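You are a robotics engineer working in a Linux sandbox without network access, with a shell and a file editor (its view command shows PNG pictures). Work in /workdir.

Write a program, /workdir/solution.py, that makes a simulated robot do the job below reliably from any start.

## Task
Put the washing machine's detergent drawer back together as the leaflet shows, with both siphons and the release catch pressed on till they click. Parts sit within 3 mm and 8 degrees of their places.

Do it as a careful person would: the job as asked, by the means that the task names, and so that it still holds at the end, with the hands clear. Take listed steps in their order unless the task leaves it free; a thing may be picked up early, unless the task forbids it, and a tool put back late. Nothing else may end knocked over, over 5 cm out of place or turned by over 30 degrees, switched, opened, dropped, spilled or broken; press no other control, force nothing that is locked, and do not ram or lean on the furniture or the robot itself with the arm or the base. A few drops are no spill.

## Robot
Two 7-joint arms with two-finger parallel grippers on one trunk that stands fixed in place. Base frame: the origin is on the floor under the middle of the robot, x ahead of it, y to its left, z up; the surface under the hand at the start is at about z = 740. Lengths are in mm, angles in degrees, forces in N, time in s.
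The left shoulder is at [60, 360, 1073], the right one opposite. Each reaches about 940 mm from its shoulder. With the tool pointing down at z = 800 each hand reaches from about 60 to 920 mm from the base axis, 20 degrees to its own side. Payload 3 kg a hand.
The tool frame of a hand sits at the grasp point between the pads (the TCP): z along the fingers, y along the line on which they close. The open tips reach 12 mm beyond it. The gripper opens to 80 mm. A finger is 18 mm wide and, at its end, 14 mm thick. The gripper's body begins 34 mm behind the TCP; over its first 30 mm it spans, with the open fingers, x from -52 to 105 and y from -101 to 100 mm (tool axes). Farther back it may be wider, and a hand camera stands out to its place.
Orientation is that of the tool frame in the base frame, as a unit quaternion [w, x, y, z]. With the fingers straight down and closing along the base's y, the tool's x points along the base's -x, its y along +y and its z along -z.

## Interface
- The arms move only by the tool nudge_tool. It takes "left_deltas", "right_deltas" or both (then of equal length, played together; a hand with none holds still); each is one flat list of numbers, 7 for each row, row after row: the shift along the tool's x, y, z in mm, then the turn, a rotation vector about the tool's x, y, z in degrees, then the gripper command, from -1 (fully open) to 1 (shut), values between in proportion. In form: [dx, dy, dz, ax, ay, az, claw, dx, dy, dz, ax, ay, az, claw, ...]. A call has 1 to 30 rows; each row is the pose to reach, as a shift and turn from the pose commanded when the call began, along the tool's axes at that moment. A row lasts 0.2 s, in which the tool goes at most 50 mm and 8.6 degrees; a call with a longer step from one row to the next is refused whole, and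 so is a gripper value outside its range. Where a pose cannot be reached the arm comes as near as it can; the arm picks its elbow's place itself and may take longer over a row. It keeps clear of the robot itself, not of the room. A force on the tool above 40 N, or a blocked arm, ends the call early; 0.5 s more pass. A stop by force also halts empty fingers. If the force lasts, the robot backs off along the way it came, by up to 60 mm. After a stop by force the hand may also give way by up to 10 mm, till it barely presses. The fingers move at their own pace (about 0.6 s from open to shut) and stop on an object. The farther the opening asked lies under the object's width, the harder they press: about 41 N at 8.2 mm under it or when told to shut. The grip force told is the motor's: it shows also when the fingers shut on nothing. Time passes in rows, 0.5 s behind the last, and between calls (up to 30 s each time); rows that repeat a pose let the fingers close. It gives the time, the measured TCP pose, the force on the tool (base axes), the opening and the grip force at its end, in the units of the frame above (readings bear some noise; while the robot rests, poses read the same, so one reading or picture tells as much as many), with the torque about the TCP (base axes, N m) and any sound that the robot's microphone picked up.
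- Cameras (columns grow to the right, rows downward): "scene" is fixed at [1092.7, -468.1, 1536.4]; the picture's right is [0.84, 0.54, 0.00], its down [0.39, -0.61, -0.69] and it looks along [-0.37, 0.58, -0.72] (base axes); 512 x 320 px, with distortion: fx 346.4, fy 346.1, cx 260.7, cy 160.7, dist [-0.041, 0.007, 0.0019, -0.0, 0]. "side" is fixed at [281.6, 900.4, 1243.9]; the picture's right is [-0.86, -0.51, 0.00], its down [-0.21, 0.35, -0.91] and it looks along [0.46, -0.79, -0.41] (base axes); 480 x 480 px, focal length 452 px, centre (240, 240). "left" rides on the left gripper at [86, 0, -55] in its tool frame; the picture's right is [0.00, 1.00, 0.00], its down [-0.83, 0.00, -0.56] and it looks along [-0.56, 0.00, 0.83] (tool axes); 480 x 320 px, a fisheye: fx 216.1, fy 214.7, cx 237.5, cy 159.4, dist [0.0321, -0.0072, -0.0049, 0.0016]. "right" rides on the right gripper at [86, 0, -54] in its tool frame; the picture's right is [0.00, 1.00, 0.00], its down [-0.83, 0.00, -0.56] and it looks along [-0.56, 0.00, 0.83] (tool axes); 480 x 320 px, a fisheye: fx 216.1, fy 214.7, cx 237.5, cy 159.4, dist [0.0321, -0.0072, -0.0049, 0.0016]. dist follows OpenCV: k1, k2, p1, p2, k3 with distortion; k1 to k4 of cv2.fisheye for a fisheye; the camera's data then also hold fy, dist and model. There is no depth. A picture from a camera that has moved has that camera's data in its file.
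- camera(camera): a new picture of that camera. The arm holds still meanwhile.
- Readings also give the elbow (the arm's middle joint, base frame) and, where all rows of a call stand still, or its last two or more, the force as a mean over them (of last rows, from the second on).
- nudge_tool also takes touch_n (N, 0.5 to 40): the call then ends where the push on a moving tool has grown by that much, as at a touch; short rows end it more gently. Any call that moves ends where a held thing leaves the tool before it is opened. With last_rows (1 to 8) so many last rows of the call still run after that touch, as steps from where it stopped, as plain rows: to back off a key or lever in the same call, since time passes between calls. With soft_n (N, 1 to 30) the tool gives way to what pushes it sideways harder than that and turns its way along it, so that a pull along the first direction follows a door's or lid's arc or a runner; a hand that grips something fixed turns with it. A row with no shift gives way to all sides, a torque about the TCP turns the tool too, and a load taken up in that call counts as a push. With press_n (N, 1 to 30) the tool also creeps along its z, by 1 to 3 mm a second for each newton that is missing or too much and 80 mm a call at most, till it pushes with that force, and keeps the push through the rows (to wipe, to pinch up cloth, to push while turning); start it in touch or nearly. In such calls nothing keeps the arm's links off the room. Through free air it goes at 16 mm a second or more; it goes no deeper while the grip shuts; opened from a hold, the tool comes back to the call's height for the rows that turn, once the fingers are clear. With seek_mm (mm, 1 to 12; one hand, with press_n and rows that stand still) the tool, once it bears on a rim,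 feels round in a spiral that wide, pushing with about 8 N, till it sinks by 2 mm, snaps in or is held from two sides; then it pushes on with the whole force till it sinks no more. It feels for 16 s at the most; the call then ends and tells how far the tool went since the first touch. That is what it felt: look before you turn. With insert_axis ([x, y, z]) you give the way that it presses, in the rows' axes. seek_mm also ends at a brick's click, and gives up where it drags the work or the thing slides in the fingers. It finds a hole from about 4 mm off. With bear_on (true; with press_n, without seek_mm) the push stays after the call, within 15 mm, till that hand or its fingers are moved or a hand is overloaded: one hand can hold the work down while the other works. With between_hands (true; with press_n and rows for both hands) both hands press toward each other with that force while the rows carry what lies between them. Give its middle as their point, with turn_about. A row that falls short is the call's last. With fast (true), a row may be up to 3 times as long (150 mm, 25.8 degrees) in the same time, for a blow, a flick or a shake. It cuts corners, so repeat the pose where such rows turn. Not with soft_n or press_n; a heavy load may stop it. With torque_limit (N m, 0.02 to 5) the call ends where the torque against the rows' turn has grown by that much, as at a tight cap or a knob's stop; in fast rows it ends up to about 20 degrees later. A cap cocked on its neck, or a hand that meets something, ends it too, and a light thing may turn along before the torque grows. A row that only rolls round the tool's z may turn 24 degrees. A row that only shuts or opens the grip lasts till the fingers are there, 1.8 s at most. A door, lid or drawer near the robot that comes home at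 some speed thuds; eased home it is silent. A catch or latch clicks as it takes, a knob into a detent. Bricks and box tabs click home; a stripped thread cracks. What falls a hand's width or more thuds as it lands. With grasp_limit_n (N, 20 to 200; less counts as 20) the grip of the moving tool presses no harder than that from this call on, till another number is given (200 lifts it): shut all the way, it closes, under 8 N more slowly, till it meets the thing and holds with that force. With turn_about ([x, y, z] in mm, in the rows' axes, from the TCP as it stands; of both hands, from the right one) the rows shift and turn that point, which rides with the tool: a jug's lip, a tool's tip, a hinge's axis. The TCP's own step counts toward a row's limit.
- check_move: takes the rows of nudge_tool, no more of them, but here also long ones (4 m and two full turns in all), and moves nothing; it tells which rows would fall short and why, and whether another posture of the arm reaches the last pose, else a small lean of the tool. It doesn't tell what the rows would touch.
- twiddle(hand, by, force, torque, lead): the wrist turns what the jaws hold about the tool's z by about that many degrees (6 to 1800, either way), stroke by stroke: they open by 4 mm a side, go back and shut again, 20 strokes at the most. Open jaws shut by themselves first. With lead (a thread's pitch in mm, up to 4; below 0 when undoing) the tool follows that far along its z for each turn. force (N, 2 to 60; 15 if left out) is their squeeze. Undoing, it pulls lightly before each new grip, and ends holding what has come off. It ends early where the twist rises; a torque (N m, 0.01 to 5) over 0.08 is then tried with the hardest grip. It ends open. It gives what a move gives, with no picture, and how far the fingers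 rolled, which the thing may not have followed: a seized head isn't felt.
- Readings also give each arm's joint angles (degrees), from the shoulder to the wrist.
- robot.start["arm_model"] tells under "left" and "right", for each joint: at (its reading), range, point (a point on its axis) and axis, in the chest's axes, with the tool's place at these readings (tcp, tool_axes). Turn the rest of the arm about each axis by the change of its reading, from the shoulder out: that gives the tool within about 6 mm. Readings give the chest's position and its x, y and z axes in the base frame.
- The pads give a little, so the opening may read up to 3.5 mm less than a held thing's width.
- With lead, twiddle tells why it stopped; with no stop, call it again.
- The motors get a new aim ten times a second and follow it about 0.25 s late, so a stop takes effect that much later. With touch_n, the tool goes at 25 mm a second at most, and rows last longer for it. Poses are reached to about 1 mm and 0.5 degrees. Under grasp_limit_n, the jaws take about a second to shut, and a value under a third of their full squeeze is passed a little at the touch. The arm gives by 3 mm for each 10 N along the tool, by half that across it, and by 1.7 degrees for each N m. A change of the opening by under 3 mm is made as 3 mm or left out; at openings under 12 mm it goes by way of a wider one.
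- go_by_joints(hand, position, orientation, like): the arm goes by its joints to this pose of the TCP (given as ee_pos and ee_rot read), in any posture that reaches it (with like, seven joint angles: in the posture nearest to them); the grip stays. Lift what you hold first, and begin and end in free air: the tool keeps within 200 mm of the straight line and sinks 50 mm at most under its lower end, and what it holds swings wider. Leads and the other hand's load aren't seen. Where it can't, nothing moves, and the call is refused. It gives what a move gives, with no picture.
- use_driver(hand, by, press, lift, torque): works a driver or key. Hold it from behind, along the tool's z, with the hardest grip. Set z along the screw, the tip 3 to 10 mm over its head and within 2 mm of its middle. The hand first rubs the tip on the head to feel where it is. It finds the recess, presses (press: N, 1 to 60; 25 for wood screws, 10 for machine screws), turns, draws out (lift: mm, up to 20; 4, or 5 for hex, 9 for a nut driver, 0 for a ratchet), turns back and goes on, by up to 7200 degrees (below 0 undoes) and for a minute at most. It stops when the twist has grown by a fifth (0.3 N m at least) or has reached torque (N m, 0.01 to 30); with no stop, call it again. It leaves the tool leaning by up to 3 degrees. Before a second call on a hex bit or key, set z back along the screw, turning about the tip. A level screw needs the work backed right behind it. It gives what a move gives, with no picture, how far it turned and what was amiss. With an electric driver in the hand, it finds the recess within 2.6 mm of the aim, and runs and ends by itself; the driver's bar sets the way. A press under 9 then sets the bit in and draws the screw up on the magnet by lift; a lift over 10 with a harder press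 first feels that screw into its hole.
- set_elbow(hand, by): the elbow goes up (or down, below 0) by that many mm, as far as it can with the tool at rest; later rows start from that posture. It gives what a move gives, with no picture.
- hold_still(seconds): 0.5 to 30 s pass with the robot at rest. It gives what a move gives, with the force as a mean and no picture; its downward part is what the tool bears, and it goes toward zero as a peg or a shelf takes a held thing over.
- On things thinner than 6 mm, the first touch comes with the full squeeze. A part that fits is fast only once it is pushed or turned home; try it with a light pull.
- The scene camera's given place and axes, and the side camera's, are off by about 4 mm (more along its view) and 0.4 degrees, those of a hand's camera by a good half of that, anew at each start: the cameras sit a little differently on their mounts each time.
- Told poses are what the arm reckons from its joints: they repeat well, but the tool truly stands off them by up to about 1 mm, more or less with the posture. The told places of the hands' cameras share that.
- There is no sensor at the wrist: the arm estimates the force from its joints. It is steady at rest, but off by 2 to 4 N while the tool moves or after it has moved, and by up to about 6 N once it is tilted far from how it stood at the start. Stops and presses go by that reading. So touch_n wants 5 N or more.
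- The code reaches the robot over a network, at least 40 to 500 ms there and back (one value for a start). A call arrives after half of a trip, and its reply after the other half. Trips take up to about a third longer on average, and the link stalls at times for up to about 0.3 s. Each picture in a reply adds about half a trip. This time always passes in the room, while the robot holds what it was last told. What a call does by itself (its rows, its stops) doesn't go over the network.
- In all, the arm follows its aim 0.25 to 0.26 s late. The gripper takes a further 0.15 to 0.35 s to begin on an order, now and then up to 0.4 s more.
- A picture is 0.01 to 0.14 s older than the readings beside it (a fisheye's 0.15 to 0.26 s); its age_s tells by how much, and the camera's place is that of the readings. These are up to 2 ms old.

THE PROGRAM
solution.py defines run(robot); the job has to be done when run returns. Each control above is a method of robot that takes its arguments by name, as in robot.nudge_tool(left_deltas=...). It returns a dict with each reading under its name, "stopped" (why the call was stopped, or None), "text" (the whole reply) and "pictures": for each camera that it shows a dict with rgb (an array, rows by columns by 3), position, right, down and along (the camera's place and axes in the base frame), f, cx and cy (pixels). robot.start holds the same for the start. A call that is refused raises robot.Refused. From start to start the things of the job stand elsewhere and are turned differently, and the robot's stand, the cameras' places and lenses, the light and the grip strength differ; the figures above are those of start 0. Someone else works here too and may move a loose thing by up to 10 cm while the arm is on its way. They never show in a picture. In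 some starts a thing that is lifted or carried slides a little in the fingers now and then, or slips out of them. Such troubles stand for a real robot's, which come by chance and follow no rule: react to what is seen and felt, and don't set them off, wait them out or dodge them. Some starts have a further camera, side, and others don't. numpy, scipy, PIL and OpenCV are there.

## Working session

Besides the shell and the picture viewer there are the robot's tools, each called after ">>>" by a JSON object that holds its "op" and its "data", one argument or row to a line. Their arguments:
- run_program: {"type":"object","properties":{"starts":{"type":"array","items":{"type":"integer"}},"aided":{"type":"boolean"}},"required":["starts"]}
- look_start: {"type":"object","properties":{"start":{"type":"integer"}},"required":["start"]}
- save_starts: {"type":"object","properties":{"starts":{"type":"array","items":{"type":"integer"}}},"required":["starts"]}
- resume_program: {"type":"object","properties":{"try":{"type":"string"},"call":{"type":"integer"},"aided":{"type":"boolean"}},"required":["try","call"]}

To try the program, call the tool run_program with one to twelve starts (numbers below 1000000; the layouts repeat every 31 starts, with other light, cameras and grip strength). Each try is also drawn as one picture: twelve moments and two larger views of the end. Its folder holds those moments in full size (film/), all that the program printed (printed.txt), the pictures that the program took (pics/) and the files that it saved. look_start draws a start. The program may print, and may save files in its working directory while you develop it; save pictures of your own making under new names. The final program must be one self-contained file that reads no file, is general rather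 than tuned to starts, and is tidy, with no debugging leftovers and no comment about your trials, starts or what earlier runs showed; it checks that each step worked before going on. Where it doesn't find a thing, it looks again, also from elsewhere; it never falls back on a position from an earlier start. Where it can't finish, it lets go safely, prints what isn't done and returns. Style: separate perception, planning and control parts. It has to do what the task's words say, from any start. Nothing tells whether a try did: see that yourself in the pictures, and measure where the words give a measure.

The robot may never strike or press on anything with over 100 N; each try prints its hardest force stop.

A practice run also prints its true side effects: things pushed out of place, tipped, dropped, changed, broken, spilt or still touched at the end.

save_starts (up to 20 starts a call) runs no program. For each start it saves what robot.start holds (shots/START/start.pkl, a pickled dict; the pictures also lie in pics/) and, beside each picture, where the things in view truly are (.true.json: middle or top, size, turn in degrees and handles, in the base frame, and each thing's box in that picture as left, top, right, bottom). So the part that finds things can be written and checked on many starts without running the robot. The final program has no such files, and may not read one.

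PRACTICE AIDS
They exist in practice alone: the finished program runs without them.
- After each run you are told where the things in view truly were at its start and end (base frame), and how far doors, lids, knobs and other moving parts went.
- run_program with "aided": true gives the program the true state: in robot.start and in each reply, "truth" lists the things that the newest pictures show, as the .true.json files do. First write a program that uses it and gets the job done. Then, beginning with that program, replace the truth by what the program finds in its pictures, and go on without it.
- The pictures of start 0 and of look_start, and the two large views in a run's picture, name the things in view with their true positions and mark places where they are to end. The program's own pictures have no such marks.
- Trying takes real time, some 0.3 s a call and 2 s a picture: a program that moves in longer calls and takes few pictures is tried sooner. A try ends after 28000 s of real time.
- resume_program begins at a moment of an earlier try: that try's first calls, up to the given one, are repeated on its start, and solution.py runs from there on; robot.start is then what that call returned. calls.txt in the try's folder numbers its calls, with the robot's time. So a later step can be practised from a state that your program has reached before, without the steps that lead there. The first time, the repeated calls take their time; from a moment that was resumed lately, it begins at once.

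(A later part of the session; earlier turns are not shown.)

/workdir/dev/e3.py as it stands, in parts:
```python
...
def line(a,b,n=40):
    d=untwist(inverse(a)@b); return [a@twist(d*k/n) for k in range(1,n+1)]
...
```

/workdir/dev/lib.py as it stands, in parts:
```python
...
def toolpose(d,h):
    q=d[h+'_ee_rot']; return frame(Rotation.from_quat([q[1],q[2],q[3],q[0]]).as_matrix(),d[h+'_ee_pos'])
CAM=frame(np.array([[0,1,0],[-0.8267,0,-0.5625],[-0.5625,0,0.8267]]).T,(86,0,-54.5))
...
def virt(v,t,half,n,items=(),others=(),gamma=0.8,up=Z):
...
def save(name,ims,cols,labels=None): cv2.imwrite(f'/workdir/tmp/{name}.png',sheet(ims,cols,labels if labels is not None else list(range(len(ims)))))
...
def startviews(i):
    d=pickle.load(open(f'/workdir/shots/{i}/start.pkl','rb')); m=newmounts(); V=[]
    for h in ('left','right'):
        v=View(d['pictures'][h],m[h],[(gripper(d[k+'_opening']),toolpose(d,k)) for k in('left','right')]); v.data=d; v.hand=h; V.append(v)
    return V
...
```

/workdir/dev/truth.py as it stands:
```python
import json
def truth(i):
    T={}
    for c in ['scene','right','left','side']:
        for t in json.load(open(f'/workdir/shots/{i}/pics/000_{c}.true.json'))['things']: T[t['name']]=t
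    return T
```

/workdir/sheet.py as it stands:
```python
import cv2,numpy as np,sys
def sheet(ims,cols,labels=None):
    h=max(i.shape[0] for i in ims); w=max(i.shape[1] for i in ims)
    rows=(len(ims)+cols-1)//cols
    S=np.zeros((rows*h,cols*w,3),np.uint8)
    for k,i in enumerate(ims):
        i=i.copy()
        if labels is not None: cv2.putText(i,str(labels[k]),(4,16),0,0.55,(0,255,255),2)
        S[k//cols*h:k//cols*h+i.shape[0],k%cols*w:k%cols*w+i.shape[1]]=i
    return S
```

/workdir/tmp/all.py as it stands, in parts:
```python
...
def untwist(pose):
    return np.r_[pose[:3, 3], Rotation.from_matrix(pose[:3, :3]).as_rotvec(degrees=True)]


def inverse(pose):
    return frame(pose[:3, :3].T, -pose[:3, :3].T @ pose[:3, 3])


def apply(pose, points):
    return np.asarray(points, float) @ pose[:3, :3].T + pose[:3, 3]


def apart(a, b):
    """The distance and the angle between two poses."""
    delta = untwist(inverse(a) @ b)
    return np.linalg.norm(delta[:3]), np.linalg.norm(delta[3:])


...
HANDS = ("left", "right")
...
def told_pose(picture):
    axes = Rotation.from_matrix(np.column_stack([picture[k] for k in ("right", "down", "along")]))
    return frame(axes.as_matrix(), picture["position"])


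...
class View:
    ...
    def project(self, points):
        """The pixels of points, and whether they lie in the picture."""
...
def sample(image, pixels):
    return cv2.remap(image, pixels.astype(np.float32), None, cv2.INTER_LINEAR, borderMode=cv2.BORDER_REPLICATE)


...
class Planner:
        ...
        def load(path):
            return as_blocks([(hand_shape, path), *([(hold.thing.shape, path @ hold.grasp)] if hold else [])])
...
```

View /workdir/tmp/a.png

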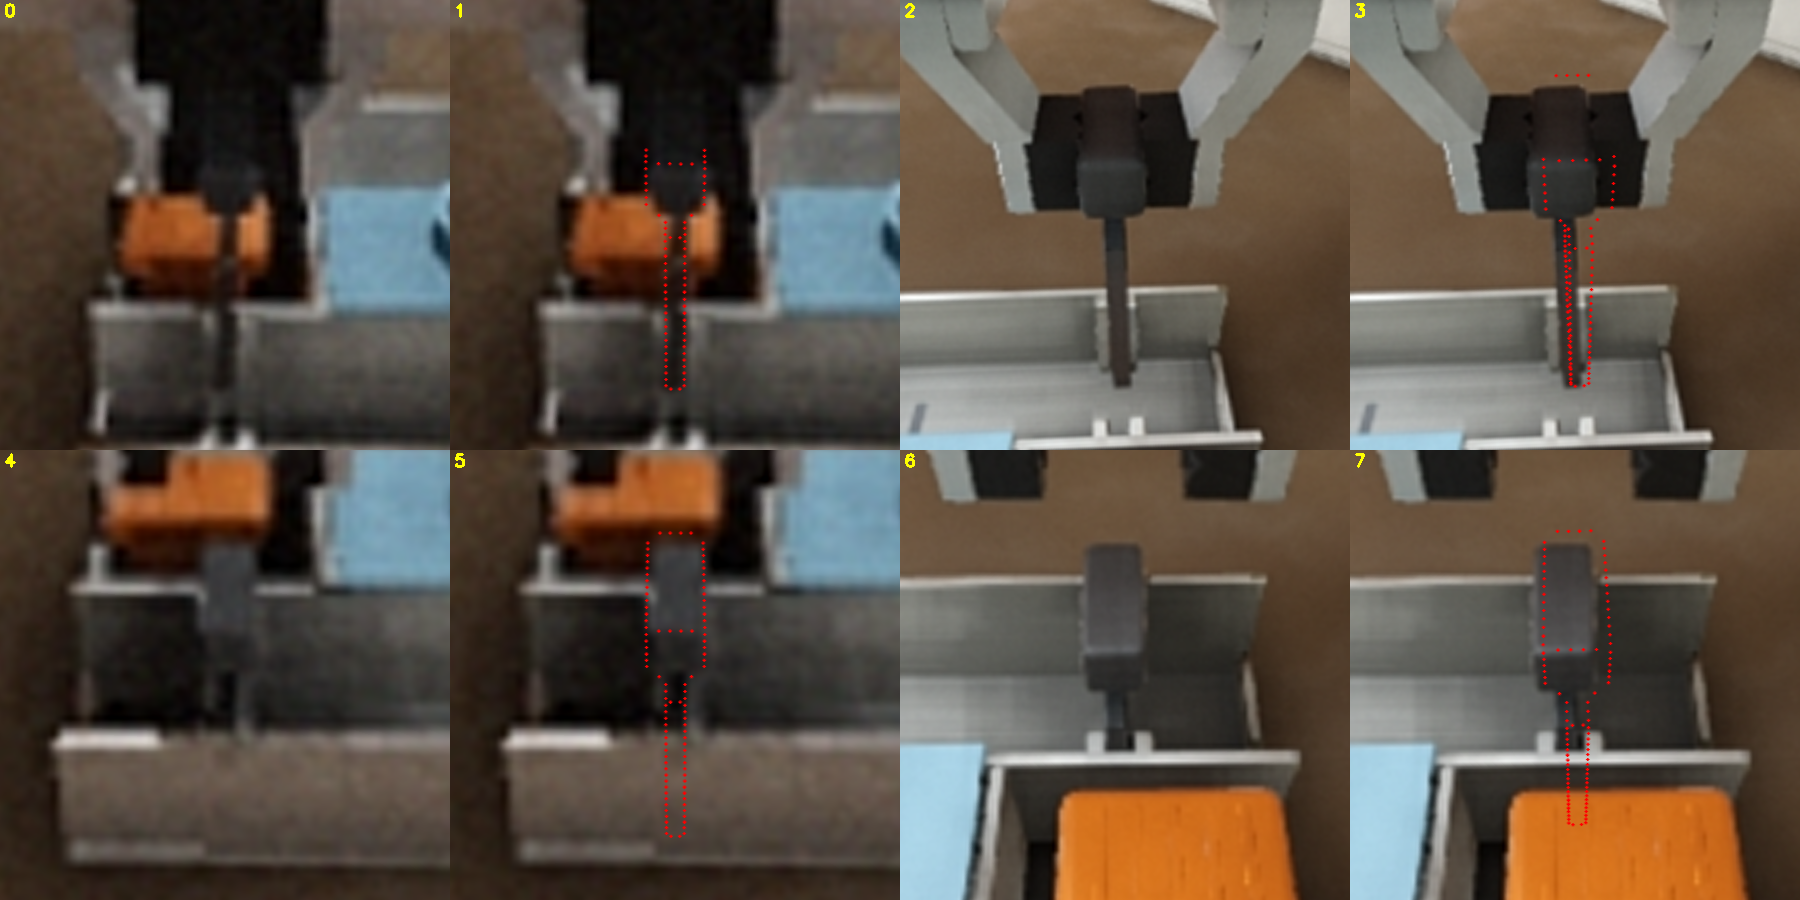

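```bash
cd /workdir && python - <<'E'
import sys; sys.path.append('dev')
from truth import truth
print({i:truth(i).get('detergent drawer shell',{}).get('foot_top_z') for i in range(31)})
E
awk '/advance \(sieve\)/{c++} c>=1' runs/013_start51/log.txt | sed 's/  */ /g' | cut -c1-330 | grep -v "snap\|go_by\|nudge . n=1 " | sed 's/ q \[.*\]//' | sed -n 1,120p | grep -v "^ \[.*o 80.0\|^ \[.*o 40.1\|^ \[.*o 39.9" | cut -c1-260
```

```text
{0: [740.0, 780.0], 1: [740.0, 780.0], 2: [740.0, 780.0], 3: [740.0, 780.0], 4: [740.0, 780.0], 5: [740.0, 780.0], 6: [740.0, 780.0], 7: [740.0, 780.0], 8: [740.0, 780.0], 9: [740.0, 780.0], 10: [740.0, 780.0], 11: [740.0, 780.0], 12: [740.0, 780.0], 13: [740.0, 780.0], 14: [740.0, 780.0], 15: [740.0, 780.0], 16: [740.0, 780.0], 17: [740.0, 780.0], 18: [740.0, 780.0], 19: [740.0, 780.0], 20: [740.0, 780.0], 21: [740.0, 780.0], 22: [740.0, 780.0], 23: [740.0, 780.0], 24: [740.0, 780.0], 25: [740.0, 780.0], 26: [740.0, 780.0], 27: [740.0, 780.0], 28: [740.0, 780.0], 29: [740.0, 780.0], 30: [740.0, 780.0]}
== advance (sieve)
== pick (sieve)
-- choose_grasp (sieve) -> (Hold(right sieve w12) [771.9 -343.9 745.5 y93.4 t0.0]) 0.3s
 [302] t=556.9 nudge r n=4 [599.7, 73.7, 867.1] F [0.2, 0.3, -1.2] o 39.6
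 [304] t=561.8 nudge r n=4 [771.9, -343.8, 843.7] F [0.6, 0.4, 2.1] o 39.6
-- track (sieve v72) -> True (<486 c0.79 e0.53> <480 c0.81 e0.41>) [771.1 -343.7 745.4 y93.1 t0.0] err [-1.85 1.32 -0.08] tilt 0 0.1s
 [306] t=564.1 nudge r n=4 [771.4, -343.2, 834.0] F [0.3, -0.3, 2.4] o 39.6
 [307] t=567.0 nudge r n=10 {'touch_n': 12} [770.8, -343.6, 798.7] F [-0.1, -0.3, 2.4] o 39.6
-- track (sieve v73) -> True (<581 c0.69 e0.52> <607 c0.71 e0.37>) [770.5 -343.5 745.3 y93.2 t0.0] err [-2.49 1.5 -0.21] tilt 0 0.1s
 [309] t=569.7 nudge r n=3 [770.8, -343.6, 798.8] F [0.0, -0.3, 2.5] o 11.2
-- choose_place (Hold(right sieve w12)) -> ([555.7 98.0 741.3 y-129.2 t0.2] True) 0.0s
== insert ([555.7 98.0 741.3 y-129.2 t0.2])
 [310] t=571.9 nudge r n=6 [770.7, -343.9, 898.6] F [-0.2, -0.8, -1.4] o 11.2
 [312] t=576.9 nudge r n=4 [555.1, 98.1, 849.4] F [-0.3, 0.3, 2.2] o 11.2
== line_up ([85.0 49.0 3.0 y180.0 t0.0] 42)
-- gauge (Hold(right sieve w12) (v74 v75) True) -> True (((0.52 223 [-1.09 0.59 1.42 -0.02 -0.76 0.03] [0.62 0.38 0.41 0.24 0.7 0.37]) (0.62 981 [-0.01 -0.21 -0.09 0.05 -0.09 0.05] [0.43 0.41 0.3 0.11 0.12 0.08]))) [553.4 98.1 794.9 y-129.1 t0.6] err [-1.29 -0
 [318] t=587.3 nudge r n=9 [556.3, 98.1, 837.5] F [0.0, 0.3, 3.0] o 11.2
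== line_up ([85.0 49.0 3.0 y180.0 t0.0] 39 (0 0))
-- gauge (Hold(right sieve w12) (v76 v77) True) -> True (((0.63 214 [-0.52 0.15 -0.31 -0.01 0.58 0.01] [0.64 0.38 0.41 0.24 0.75 0.36]) (0.61 962 [-0.06 -0.1 -0.08 -0.04 0.01 -0.04] [0.43 0.41 0.3 0.11 0.12 0.08]))) [555.5 97.8 782.9 y-129.1 t0.9] err [-0.88 -
 [321] t=590.6 nudge r n=5 [557.0, 97.7, 834.7] F [-0.2, -1.1, 2.8] o 11.2
 [322] t=591.8 nudge r n=2 [557.0, 97.7, 834.9] F [-0.3, -1.0, 2.8] o 11.2
 [323] t=593.1 nudge r n=2 [556.9, 97.7, 834.8] F [-0.2, -1.0, 2.9] o 11.2
 [324] t=595.1 nudge r n=6 [556.7, 97.7, 827.1] F [0.4, -1.6, 2.3] o 11.2
== push_home ([85.0 49.0 3.0 y180.0 t0.0])
 [325] t=597.8 nudge r n=9 [556.5, 97.5, 796.8] F [-0.7, -2.0, 7.0] o 11.2
 [326] t=599.0 nudge r n=2 [557.1, 98.0, 796.7] F [-1.4, -2.7, 11.0] o 11.2
 [327] t=600.4 nudge r n=2 [556.8, 97.3, 796.8] F [0.5, -0.7, 4.2] o 11.2
 [328] t=602.0 nudge r n=3 [556.7, 97.2, 796.7] F [0.0, -1.1, 2.2] o 21.1
 [329] t=603.9 nudge r n=5 [556.3, 97.8, 841.3] F [0.1, -0.9, -0.2] o 21.1
-- misfit (sieve (v78 v79)) -> (1.95 1.19) (((0.40 178 [ 0.48 0.74 -2.38 0.56 -0.76 -0.3 ] [0.58 0.58 0.54 1.04 1.08 0.66]) (0.63 916 [-0.17 0.09 0. -0.05 -0.05 0.04] [0.43 0.43 0.3 0.11 0.11 0.08]))) [556.7 98.9 742.6 y-129.5 t1.4] err [-1.01 -0.19 -1.88] til
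-- insert ([555.7 98.0 741.3 y-129.2 t0.2]) -> None (((0.40 178 [ 0.48 0.74 -2.38 0.56 -0.76 -0.3 ] [0.58 0.58 0.54 1.04 1.08 0.66]) (0.63 916 [-0.17 0.09 0. -0.05 -0.05 0.04] [0.43 0.43 0.3 0.11 0.11 0.08])) (1.95 1.19)) 1.7s
== advance (gate)
== pick (gate)
-- choose_grasp (gate) -> (Hold(right gate w12) [769.1 -274.0 745.6 y92.3 t0.0]) 0.3s
 [335] t=613.3 nudge r n=4 [555.8, 98.1, 865.9] F [0.8, 0.1, -0.8] o 40.3
 [337] t=618.5 nudge r n=4 [768.9, -273.7, 844.3] F [0.2, -0.1, 2.0] o 40.3
-- track (gate v80) -> True (<725 c0.93 e0.67> <727 c0.93 e0.67>) [767.6 -274.0 745.5 y92.3 t0.0] err [-2.38 1.03 0.01] tilt 0 0.1s
 [339] t=620.8 nudge r n=4 [768.0, -273.8, 834.3] F [0.7, -0.4, 2.9] o 40.3
 [340] t=623.6 nudge r n=10 {'touch_n': 12} [767.7, -273.7, 798.8] F [0.7, -0.8, 2.6] o 40.3
-- track (gate v81) -> True (<965 c0.87 e0.55> <964 c0.87 e0.55>) [766.8 -273.7 745.3 y92.8 t0.0] err [-3.19 1.25 -0.17] tilt 0 0.1s
 [342] t=625.5 nudge r n=2 [766.7, -273.7, 798.7] F [0.8, -0.8, 1.4] o 40.3
 [343] t=627.3 nudge r n=3 [766.7, -273.7, 798.6] F [0.9, -0.8, 1.5] o 11.2
-- choose_place (Hold(right gate w12)) -> ([577.7 -30.0 741.7 y-129.2 t0.4] True) 0.0s
== insert ([577.7 -30.0 741.7 y-129.2 t0.4])
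 [344] t=629.5 nudge r n=6 [766.5, -273.8, 898.1] F [1.1, -0.2, -1.4] o 11.2
 [346] t=634.8 nudge r n=4 [577.6, -29.9, 850.4] F [-0.1, -0.9, 1.6] o 11.2
== line_up ([0.0 -49.0 3.0 y180.0 t0.0] 42)
-- gauge (Hold(right gate w12) (v82 v83) True) -> True (((0.73 174 [-3.05 0.72 1.66 0.35 0.07 0.06] [0.56 0.38 0.5 0.29 0.66 0.54]) (0.69 1002 [ 0.25 0.08 -0.11 0.15 0.06 -0.05] [0.4 0.4 0.3 0.11 0.1 0.08]))) [575.3 -28.5 795.4 y-129.2 t0.6] err [-2.03 -0.5 -2
 [352] t=645.1 nudge r n=9 [580.7, -31.7, 838.1] F [0.5, -0.1, 2.7] o 11.2
== line_up ([0.0 -49.0 3.0 y180.0 t0.0] 39 (0 0))
-- gauge (Hold(right gate w12) (v84 v85) True) -> True (((0.76 150 [-0.32 0.16 0.06 0.09 -0.05 -0.07] [0.76 0.37 0.43 0.28 0.94 0.54]) (0.71 910 [-0.23 0.01 -0.06 0.04 0.08 -0.01] [0.4 0.4 0.3 0.11 0.11 0.08]))) [578.0 -30.2 783.1 y-129.1 t0.6] err [-2.27 -0.1
 [355] t=648.4 nudge r n=5 [580.9, -31.4, 835.6] F [0.5, -0.2, 2.7] o 11.2
 [356] t=649.6 nudge r n=2 [580.5, -31.2, 834.7] F [0.5, -0.4, 1.7] o 11.2
 [357] t=650.8 nudge r n=2 [580.5, -31.3, 835.8] F [0.2, -0.6, 1.3] o 11.2
 [358] t=652.1 nudge r n=2 [580.7, -31.7, 835.6] F [0.8, -0.2, 1.3] o 11.2
 [359] t=653.3 nudge r n=2 [580.6, -31.6, 835.5] F [0.9, -0.2, 1.3] o 11.2
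 [360] t=654.6 nudge r n=2 [580.4, -31.4, 835.1] F [1.1, -0.7, 1.2] o 11.2
 [361] t=655.8 nudge r n=2 [580.6, -31.3, 835.2] F [0.6, -0.8, 0.8] o 11.2
 [362] t=658.0 nudge r n=6 [580.6, -31.1, 826.8] F [0.3, -0.5, 2.6] o 11.2
== push_home ([0.0 -49.0 3.0 y180.0 t0.0])
 [363] t=660.6 nudge r n=9 [580.8, -30.6, 796.8] F [1.0, -0.7, 4.3] o 11.2
 [364] t=661.9 nudge r n=2 [580.7, -30.7, 796.8] F [-0.8, -2.3, 11.8] o 11.2
 [366] t=665.0 nudge r n=3 [580.0, -31.2, 795.8] F [0.7, -0.2, 1.9] o 21.1
 [367] t=666.9 nudge r n=5 [581.1, -31.5, 841.2] F [0.2, -1.2, -0.5] o 21.1
-- misfit (gate (v86 v87)) -> (1.04 1.57) (((0.55 155 [-0.25 -0.1 0.14 -0.68 1.47 -0.4 ] [0.61 0.63 0.51 1.19 1.11 0.65]) (0.72 895 [-0.03 -0.09 -0.03 0.04 0.03 -0.01] [0.41 0.42 0.29 0.11 0.1 0.08]))) [576.9 -30.9 742.2 y-129.7 t1.4] err [-1.6 -1.45 -2.29] ti
-- insert ([577.7 -30.0 741.7 y-129.2 t0.4]) -> None (((0.55 155 [-0.25 -0.1 0.14 -0.68 1.47 -0.4 ] [0.61 0.63 0.51 1.19 1.11 0.65]) (0.72 895 [-0.03 -0.09 -0.03 0.04 0.03 -0.01] [0.41 0.42 0.29 0.11 0.1 0.08])) (1.04 1.57)) 1.7s
== advance (basket)
== pick (basket)
-- choose_grasp (basket) -> (Hold(left basket w12) [533.1 -241.5 740.1 y-69.1 t0.1]) 0.3s
 [370] t=670.4 nudge r n=4 [581.1, -31.8, 866.3] F [0.7, -0.5, -1.0] o 79.9
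-- track (basket v88) -> True (<200 c0.43 e0.62> <203 c0.43 e0.61>) [531.9 -241.6 738.9 y-69.6 t0.1] err [-1.18 0.42 -0.56] tilt 0 0.1s
-- track (basket v89) -> True (<-204 c0.37 e0.55> <-206 c0.37 e0.54>) [531.5 -241.6 738.6 y-69.6 t0.2] err [-1.52 0.46 -0.86] tilt 0 0.1s
 [380] t=689.1 nudge l n=3 [531.6, -241.9, 789.3] F [-0.1, -0.4, 1.3] o 11.9
-- choose_place (Hold(left basket w12)) -> ([450.1 -31.1 741.0 y50.7 t0.1] True) 0.0s
== insert ([450.1 -31.1 741.0 y50.7 t0.1])
 [381] t=691.3 nudge l n=6 [532.0, -241.7, 889.3] F [-0.7, -0.8, -0.2] o 11.9
 [383] t=696.7 nudge l n=4 [450.0, -31.0, 846.9] F [-1.1, -0.4, 0.7] o 11.9
== line_up ([-81.5 49.0 3.0 y-0.0 t0.0] 42)
-- gauge (Hold(left basket w12) (v90 v91) True) -> True (((0.65 560 [ 0.45 -0.71 0.09 0.13 0.45 0.39] [0.42 0.35 0.31 0.17 0.26 0.18]) (0.69 760 [ 1.32 0.25 0.14 -0.01 0.02 0.16] [0.4 0.4 0.31 0.11 0.1 0.08]))) [448.8 -31.0 796.5 y50.7 t0.5] err [-0.05 -1.2 -2
 [389] t=707.8 nudge l n=10 [452.2, -30.9, 833.1] F [-0.3, 0.5, 0.3] o 11.9
== line_up ([-81.5 49.0 3.0 y-0.0 t0.0] 39 (0 0))
-- gauge (Hold(left basket w12) (v92 v93) True) -> True (((0.57 547 [ 1.58 -0.41 -0.13 -0.26 -2.9 -0.15] [0.42 0.35 0.32 0.19 0.31 0.2 ]) (0.72 714 [-0.05 -0.08 0.44 0.02 0.04 -0.06] [0.4 0.4 0.31 0.11 0.1 0.08]))) [452.1 -31.9 782.5 y50.7 t3.0] err [-0.11 -1.
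 [392] t=711.1 nudge l n=5 [453.7, -31.9, 831.4] F [-0.4, -0.1, 0.6] o 11.9
 [393] t=712.3 nudge l n=2 [453.4, -30.9, 831.3] F [-0.3, 0.0, 0.5] o 11.9
 [394] t=713.6 nudge l n=2 [454.1, -31.5, 831.1] F [-0.4, -0.6, 0.7] o 11.9
 [395] t=715.6 nudge l n=6 [454.0, -31.3, 823.6] F [0.0, -0.6, 1.0] o 11.9
== push_home ([-81.5 49.0 3.0 y-0.0 t0.0])
 [396] t=718.5 nudge l n=10 [454.4, -31.7, 793.4] F [-0.9, 1.2, 6.5] o 11.9
 [397] t=719.7 nudge l n=2 [454.5, -31.9, 793.4] F [-2.2, 2.9, 11.1] o 11.9
 [398] t=720.9 nudge l n=2 [454.2, -31.7, 793.5] F [0.7, 0.5, 3.3] o 11.9
 [399] t=722.6 nudge l n=3 [453.9, -31.3, 793.0] F [-0.5, 0.7, 0.9] o 21.1
 [400] t=724.5 nudge l n=5 [453.8, -31.7, 838.4] F [-0.6, -0.4, 0.0] o 21.1
-- misfit (basket (v94 v95)) -> (1.44 0.43) (((0.63 284 [-0.47 0.82 -2.16 0.34 0.42 -0.4 ] [0.46 0.44 0.37 0.57 0.72 0.31]) (0.68 869 [-0.22 -0.04 0.08 0.05 -0.12 0.04] [0.41 0.41 0.3 0.1 0.09 0.08]))) [451.4 -30.5 740.3 y50.5 t0.1] err [-0.58 -0.56 -3.24] til
-- insert ([450.1 -31.1 741.0 y50.7 t0.1]) -> None (((0.63 284 [-0.47 0.82 -2.16 0.34 0.42 -0.4 ] [0.46 0.44 0.37 0.57 0.72 0.31]) (0.68 869 [-0.22 -0.04 0.08 0.05 -0.12 0.04] [0.41 0.41 0.3 0.1 0.09 0.08])) (1.44 0.43)) 2.1s
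== advance (front panel)
== pick (front panel)
-- choose_grasp (front panel) -> (Hold(left front panel w16) [736.2 154.5 738.2 y142.8 t0.1]) 0.2s
 [406] t=734.4 nudge l n=4 [453.8, -31.7, 863.6] F [-1.2, -1.4, 0.1] o 27.1
-- track (front panel v96) -> True (<4286 c0.85 e0.50> <4265 c0.85 e0.49>) [738.1 155.4 738.2 y142.8 t0.1] err [ 1.29 0.55 -1.81] tilt 0 0.1s
 [410] t=740.5 nudge l n=4 [743.9, 150.7, 831.8] F [-0.9, 0.0, 1.0] o 27.1
 [411] t=743.4 nudge l n=10 {'touch_n': 12} [744.5, 150.4, 796.3] F [-0.2, -0.9, 1.1] o 27.1
-- track (front panel v97) -> True (<3786 c0.80 e0.40> <3781 c0.79 e0.35>) [738.1 155.6 738.2 y143.4 t0.1] err [ 1.26 0.82 -1.84] tilt 0 0.1s
 [413] t=745.8 nudge l n=3 [744.5, 150.4, 796.5] F [0.2, -1.4, 0.7] o 18.2
-- choose_place (Hold(left front panel w16)) -> ([456.6 -102.3 738.5 y50.9 t0.2] True) 0.0s
== insert ([456.6 -102.3 738.5 y50.9 t0.2])
 [414] t=747.9 nudge l n=6 [744.5, 150.0, 897.1] F [-0.9, -1.4, -0.2] o 18.2
 [416] t=752.0 nudge l n=4 [451.3, -108.4, 855.2] F [-0.3, -0.7, -0.4] o 18.2
== line_up ([-133.3 0.0 0.0 y-0.0 t0.0] 45)
-- gauge (Hold(left front panel w16) (v98 v99) True) -> True (((0.50 363 [ 0.42 -0.71 -0.61 0.93 -0. 0.33] [0.45 0.34 0.62 0.28 0.36 0.09]) (0.59 728 [-0.2 0.48 0.14 -0.21 -0.25 -0.2 ] [0.45 0.45 0.32 0.11 0.12 0.1 ]))) [455.7 -103.2 800.4 y50.3 t0.8] err [ 1.
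 [422] t=763.1 nudge l n=11 [451.0, -106.8, 838.2] F [-1.1, 0.2, -0.2] o 18.2
== line_up ([-133.3 0.0 0.0 y-0.0 t0.0] 42 (0 0))
-- gauge (Hold(left front panel w16) (v100 v101) True) -> True (((0.46 367 [-0.33 -0.12 0.27 0.38 0.15 0.08] [0.45 0.34 0.63 0.31 0.41 0.1 ]) (0.57 675 [-0.07 0.02 0.2 -0.15 -0.32 -0.15] [0.46 0.46 0.32 0.12 0.12 0.11]))) [455.9 -101.7 783.7 y50.7 t0.3] err [ 
 [425] t=766.3 nudge l n=5 [449.8, -106.2, 836.6] F [-1.2, 0.4, 2.6] o 18.2
 [426] t=767.6 nudge l n=2 [450.1, -106.1, 836.6] F [-1.7, 1.5, 5.1] o 18.2
 [427] t=768.9 nudge l n=2 [449.7, -106.5, 836.4] F [-2.2, 0.8, 7.2] o 18.2
 [428] t=770.1 nudge l n=2 [449.8, -106.5, 836.4] F [-1.5, 1.0, 8.9] o 18.2
 [429] t=771.5 nudge l n=2 [450.4, -106.7, 836.0] F [-1.0, 1.4, 10.8] o 18.2
```

```bash
cd /workdir && python - <<'E'
import pickle,numpy as np
np.set_printoptions(suppress=True,precision=2,linewidth=170)
C=pickle.load(open('tmp/charts.pkl','rb'))
M=[]
for r,c in C.items():
    m=np.array([c['mount'][0],c['mount'][-1]]); M+=list(m); print(r,m[0],m[1])
M=np.array(M); print(M.mean(0),M.std(0))
E
grep -h "^mounts" runs/013*/log.txt | cut -c1-130; cat start0/pics/000_right.json
```

```text
011_start31 [ 0.47  0.27 -2.42 -0.   -0.05  0.15] [-0.07  1.71 -0.6   0.14 -0.09 -0.04]
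011_start32 [-0.43 -1.18  2.12  0.22  0.35  0.12] [ 0.75  0.72 -1.89 -0.08  0.31 -0.1 ]
011_start33 [ 0.05 -1.93  0.55  0.2   0.14 -0.27] [-0.03  3.11 -1.07  0.15 -0.1  -0.08]
011_start34 [-0.9  -0.51  0.81  0.26  0.28 -0.05] [ 0.63 -0.71  1.33  0.14 -0.12 -0.13]
011_start35 [-0.62 -0.72  0.07  0.06  0.11 -0.25] [ 1.25  0.62  0.4   0.15 -0.12 -0.01]
011_start36 [-0.2   0.72 -1.61 -0.05  0.12 -0.04] [ 0.55  0.74 -1.79 -0.26 -0.03 -0.24]
011_start37 [-0.9   0.82 -0.54 -0.03  0.12  0.09] [ 1.21  1.19 -1.97  0.07  0.13 -0.2 ]
011_start38 [ 0.32 -1.64  0.77  0.08  0.18  0.21] [0.   0.32 0.67 0.11 0.07 0.01]
011_start39 [1.13 1.18 1.54 0.29 0.21 0.05] [-1.17 -0.27 -3.22  0.18  0.04 -0.22]
011_start40 [ 0.11 -0.63  3.86  0.22  0.18 -0.05] [-0.61  0.06 -2.6   0.06 -0.26 -0.17]
011_start41 [ 0.57 -2.04  1.87 -0.01  0.04  0.03] [-0.22  2.02 -1.33  0.22  0.1   0.09]
009_start19 [ 1.92  2.25  0.84  0.46 -0.01  0.15] [-1.51  0.18 -4.87  0.18 -0.27 -0.34]
009_start27 [ 0.68 -1.8   2.05  0.07  0.24  0.19] [-0.31  1.22 -0.44  0.51 -0.15  0.39]
012_start34 [ 0.55  0.12  2.22  0.19  0.24 -0.  ] [ 1.75 -0.74  1.84 -0.01 -0.18 -0.16]
012_start36 [ 0.64 -0.08 -2.01 -0.17  0.14  0.09] [ 1.74 -1.   -2.33 -0.34 -0.05 -0.13]
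012_start51 [ 1.4   0.4   8.03 -0.07  0.12 -0.  ] [-0.62  1.54  0.59 -0.14  0.17  0.02]
[ 0.25  0.19  0.03  0.09  0.06 -0.03] [0.86 1.23 2.37 0.18 0.16 0.16]
mounts [array([0.08, 0.81, 2.25, 0.27, 0.28, 0.04]), array([ 1.56, -0.95,  2.49, -0.03, -0.17, -0.06])] [array([0.45, 0.42, 0.4 , 
mounts [array([ 0.56,  0.47, -1.73, -0.1 ,  0.17,  0.11]), array([ 1.9 , -0.9 , -1.72, -0.29, -0.01, -0.05])] [array([0.46, 0.41, 
mounts [array([ 1.  ,  0.87,  7.6 , -0.01,  0.16, -0.01]), array([-0.79,  1.85,  0.71, -0.11,  0.19,  0.05])] [array([0.45, 0.42, 
{"position": [537.0, -180.9, 1047.3], "right": [0.0003, 1.0, -0.0005], "down": [0.8267, 0.0, 0.5625], "along": [0.5625, -0.0006, -0.8267], "f": 216.1, "cx": 237.5, "cy": 159.4, "fy": 214.7, "dist": [0.0321, -0.0072, -0.0049, 0.0016], "model": "fisheye", "age_s": 0.208}
```

```bash
cd /workdir && cat > dev/t26.py <<'E'
exec(open('/workdir/dev/lib.py').read())
ims=[]
for i in (0,5,11):
    v=startviews(i)[1]; T=toolpose(v.data,'right'); v.limbs=[]
    for s in (-1,1):
        ims.append(virt(v,apply(T,(0,s*55,-8)),40,500,gamma=0.7,up=T[:3,0]*-1))
save('a',ims,3)
E
python dev/t26.py
```

```text
(no output)
```

View /workdir/tmp/a.png

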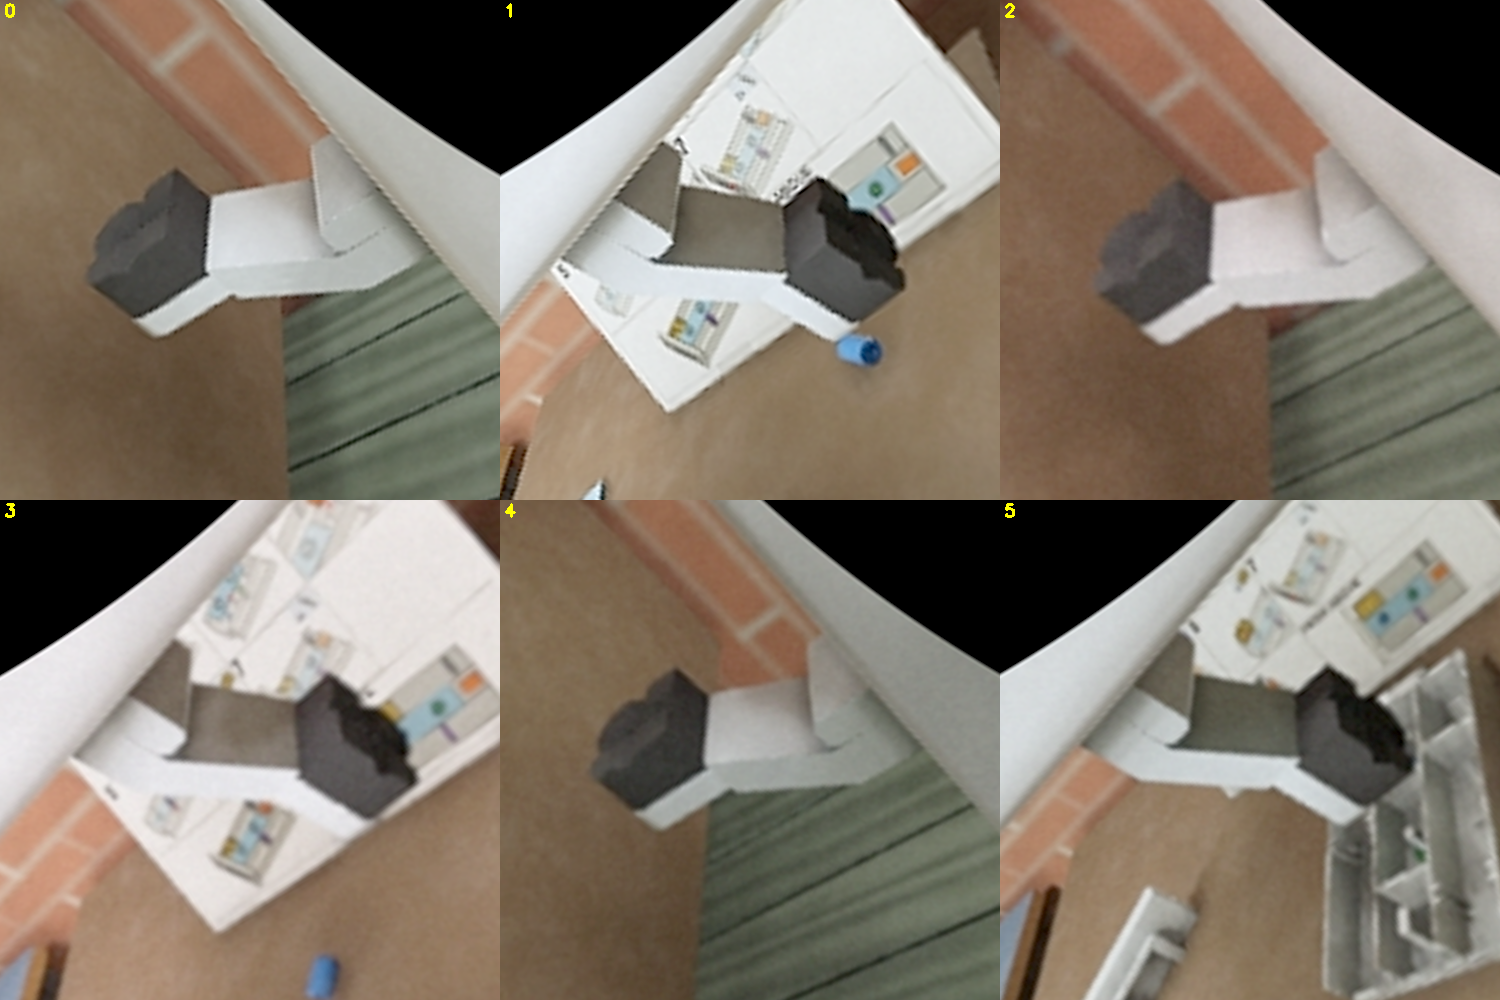

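```bash
cd /workdir && cat > dev/t26.py <<'E'
exec(open('/workdir/dev/lib.py').read())
ims=[]
P=[]
for i in range(31):
    for v in startviews(i):
        P.append(untwist(inverse(CAM)@inverse(toolpose(v.data,v.hand))@v.pose))
print(np.mean(P,0),np.std(P,0), v.data['right_ee_rot'])
k=14
ys,zs=np.meshgrid(np.arange(35,80,1/k),np.arange(-40,18,1/k))
acc=[]
for i in range(31):
  for v in startviews(i):
    T=toolpose(v.data,v.hand)
    for s in (-1,1):
        acc.append(sample(v.rgb.astype(np.float32),v.project(apply(T,np.stack([9+0*ys,s*ys,zs],-1)))[0]))
for im in (acc[2],acc[3],np.mean(acc,0)):
    im=(255*(im[...,::-1]/255)**0.7).astype(np.uint8).copy()
    for y in range(35,80,5): cv2.line(im,((y-35)*k,0),((y-35)*k,im.shape[0]),(0,0,255) if y%10==0 else (0,200,200),1); cv2.putText(im,str(y),((y-35)*k+2,im.shape[0]-4),0,.4,(0,0,255))
    for z in range(-40,18,5): cv2.line(im,(0,(z+40)*k),(im.shape[1],(z+40)*k),(0,0,255) if z%10==0 else (0,200,200),1); cv2.putText(im,str(z),(2,(z+40)*k-2),0,.4,(0,0,255))
    ims.append(im)
save('a',ims,3)
E
python dev/t26.py
```

```text
[-0.97  0.8   0.26  0.   -0.02  0.01] [0.76 0.77 0.74 0.05 0.05 0.06] [0.0, 0.0, 1.0, 0.0]
```

View /workdir/tmp/a.png

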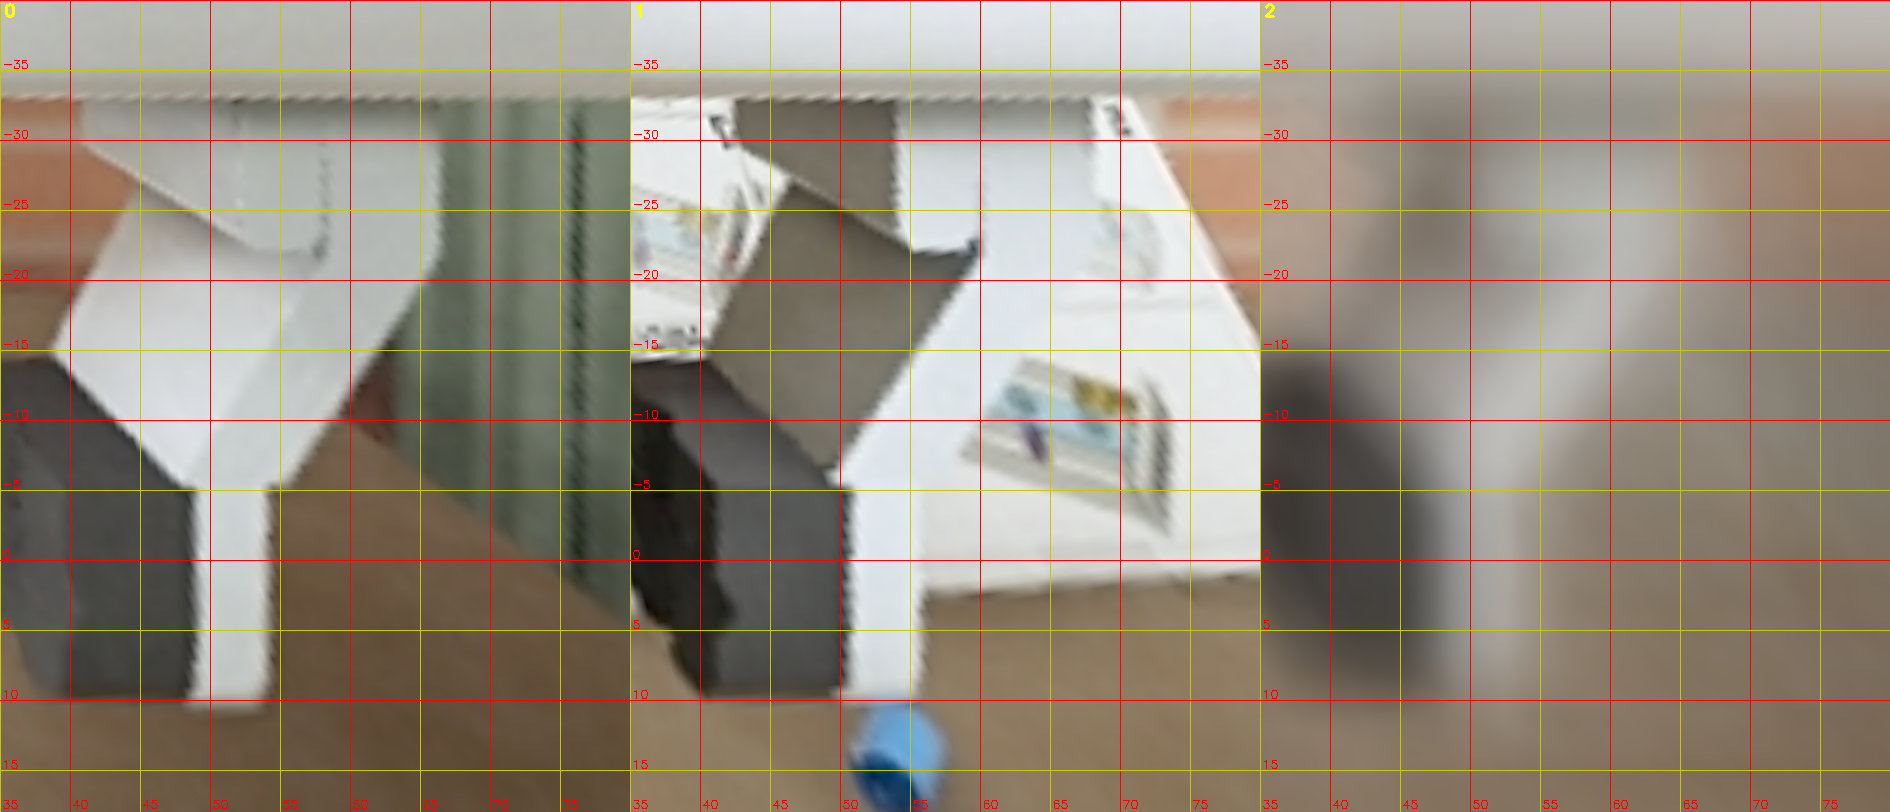

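```bash
cd /workdir && cat > dev/t27.py <<'E'
exec(open('/workdir/dev/lib.py').read())
for i in range(0,31,4):
    print(i,*[untwist(inverse(CAM)@inverse(toolpose(v.data,v.hand))@v.pose) for v in startviews(i)], v.data['left_ee_pos'],v.data['left_ee_rot'],v.data['left_opening'])
for run in ('013_start36','013_start51'):
    P={h:[] for h in HANDS}
    for f in sorted(glob.glob(f'/workdir/runs/{run}/snap_*.pkl')):
        d=pickle.load(open(f,'rb')); h=d['cam']
        P[h].append(untwist(inverse(CAM)@inverse(toolpose(d,h))@told_pose(d['pictures'][h])))
    for h in HANDS: print(run,h,np.mean(P[h],0),np.std(P[h],0))
print(d.keys())
E
python dev/t27.py
```

```text
Traceback (most recent call last):
  File "/workdir/dev/t27.py", line 3, in <module>
    print(i,*[untwist(inverse(CAM)@inverse(toolpose(v.data,v.hand))@v.pose) for v in startviews(i)], v.data['left_ee_pos'],v.data['left_ee_rot'],v.data['left_opening'])
                                                                                                     ^
NameError: name 'v' is not defined
```

```bash
cd /workdir && sed -i "s/, v.data\['left_ee_pos'\].*$/)/" dev/t27.py && python dev/t27.py
```

```text
0 [-1.76  1.56 -0.51  0.04 -0.06 -0.07] [ 0.    0.05  1.    0.   -0.03 -0.  ]
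4 [-1.9   1.78 -0.48  0.02 -0.07  0.01] [-0.2   0.21  1.11  0.02 -0.09 -0.01]
8 [-1.43  1.8  -0.35  0.04 -0.09 -0.04] [-0.42  0.09  0.94  0.04 -0.07 -0.16]
12 [-1.8   1.84 -0.57  0.05 -0.04 -0.01] [-0.3   0.05  1.    0.03 -0.06  0.01]
16 [-1.8   1.61 -0.59  0.07 -0.02  0.06] [-0.27 -0.25  0.89 -0.03 -0.    0.11]
20 [-1.7   1.58 -0.37  0.07 -0.09  0.  ] [-0.17  0.06  0.97  0.08 -0.08  0.03]
24 [-1.77  1.49 -0.63 -0.06 -0.03 -0.02] [-0.2   0.21  0.75  0.03 -0.07 -0.05]
28 [-1.6   1.58 -0.37  0.09  0.02 -0.07] [-0.2   0.05  1.    0.09  0.01 -0.06]
013_start36 left [-1.79  1.61 -0.56  0.    0.06 -0.04] [0.15 0.17 0.15 0.05 0.05 0.05]
013_start36 right [-0.28  0.03  0.99  0.05  0.03 -0.06] [0.18 0.15 0.18 0.06 0.06 0.05]
013_start51 left [-1.73  1.63 -0.48 -0.05 -0.06  0.1 ] [0.23 0.23 0.23 0.07 0.07 0.06]
013_start51 right [-0.22 -0.03  1.03  0.04 -0.07  0.06] [0.2  0.24 0.19 0.09 0.07 0.06]
dict_keys(['stopped', 'text', 't', 'left_ee_pos', 'left_ee_rot', 'left_contact_force', 'left_moment', 'left_opening', 'left_grasp_force', 'left_joint angles', 'left_elbow', 'right_ee_pos', 'right_ee_rot', 'right_contact_force', 'right_moment', 'right_opening', 'right_grasp_force', 'right_joint angles', 'right_elbow', "left joints allow a turn about the tool's z of", 'chest position', 'chest axes', 'truth', 'pictures', 'taken', 'cam', 'call'])
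```

```bash
cd /workdir && cat > dev/t27.py <<'E'
exec(open('/workdir/dev/lib.py').read())
A=[];B=[]
for run in ('013_start36','013_start51'):
    last={}
    for f in sorted(glob.glob(f'/workdir/runs/{run}/snap_*.pkl')):
        d=pickle.load(open(f,'rb')); h=d['cam']; t,c=toolpose(d,h),told_pose(d['pictures'][h])
        if h in last and apart(last[h][0],t)[0]<0.8: A.append(untwist(inverse(last[h][0])@t)); B.append(untwist(inverse(last[h][1])@c))
        last[h]=t,c
np.set_printoptions(precision=3)
print(len(A),np.std(A,0),np.std(B,0)); print(np.array(A)[:6]);print(np.array(B)[:6]); print(d['left_ee_rot'],d['pictures'][h]['right'],d['taken'])
E
python dev/t27.py
```

```text
49 [0.179 0.091 0.115 0.05  0.031 0.014] [0.1   0.165 0.104 0.004 0.011 0.005]
[[ 0.025  0.097 -0.007  0.     0.     0.   ]
 [-0.093  0.026  0.026  0.     0.     0.   ]
 [-0.093  0.026  0.026  0.     0.     0.   ]
 [ 0.027 -0.     0.096  0.     0.     0.   ]
 [-0.042  0.     0.135 -0.098 -0.098 -0.059]
 [ 0.     0.     0.     0.     0.     0.   ]]
[[-0.097  0.017  0.02   0.     0.     0.   ]
 [ 0.     0.     0.     0.    -0.002 -0.002]
 [ 0.    -0.076  0.064  0.     0.002 -0.002]
 [ 0.     0.     0.     0.     0.     0.   ]
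 [ 0.     0.     0.     0.    -0.001 -0.005]
 [ 0.     0.     0.    -0.    -0.001 -0.003]]
[0.031, 0.336, 0.941, 0.003] [-0.707 -0.707  0.001] 
```

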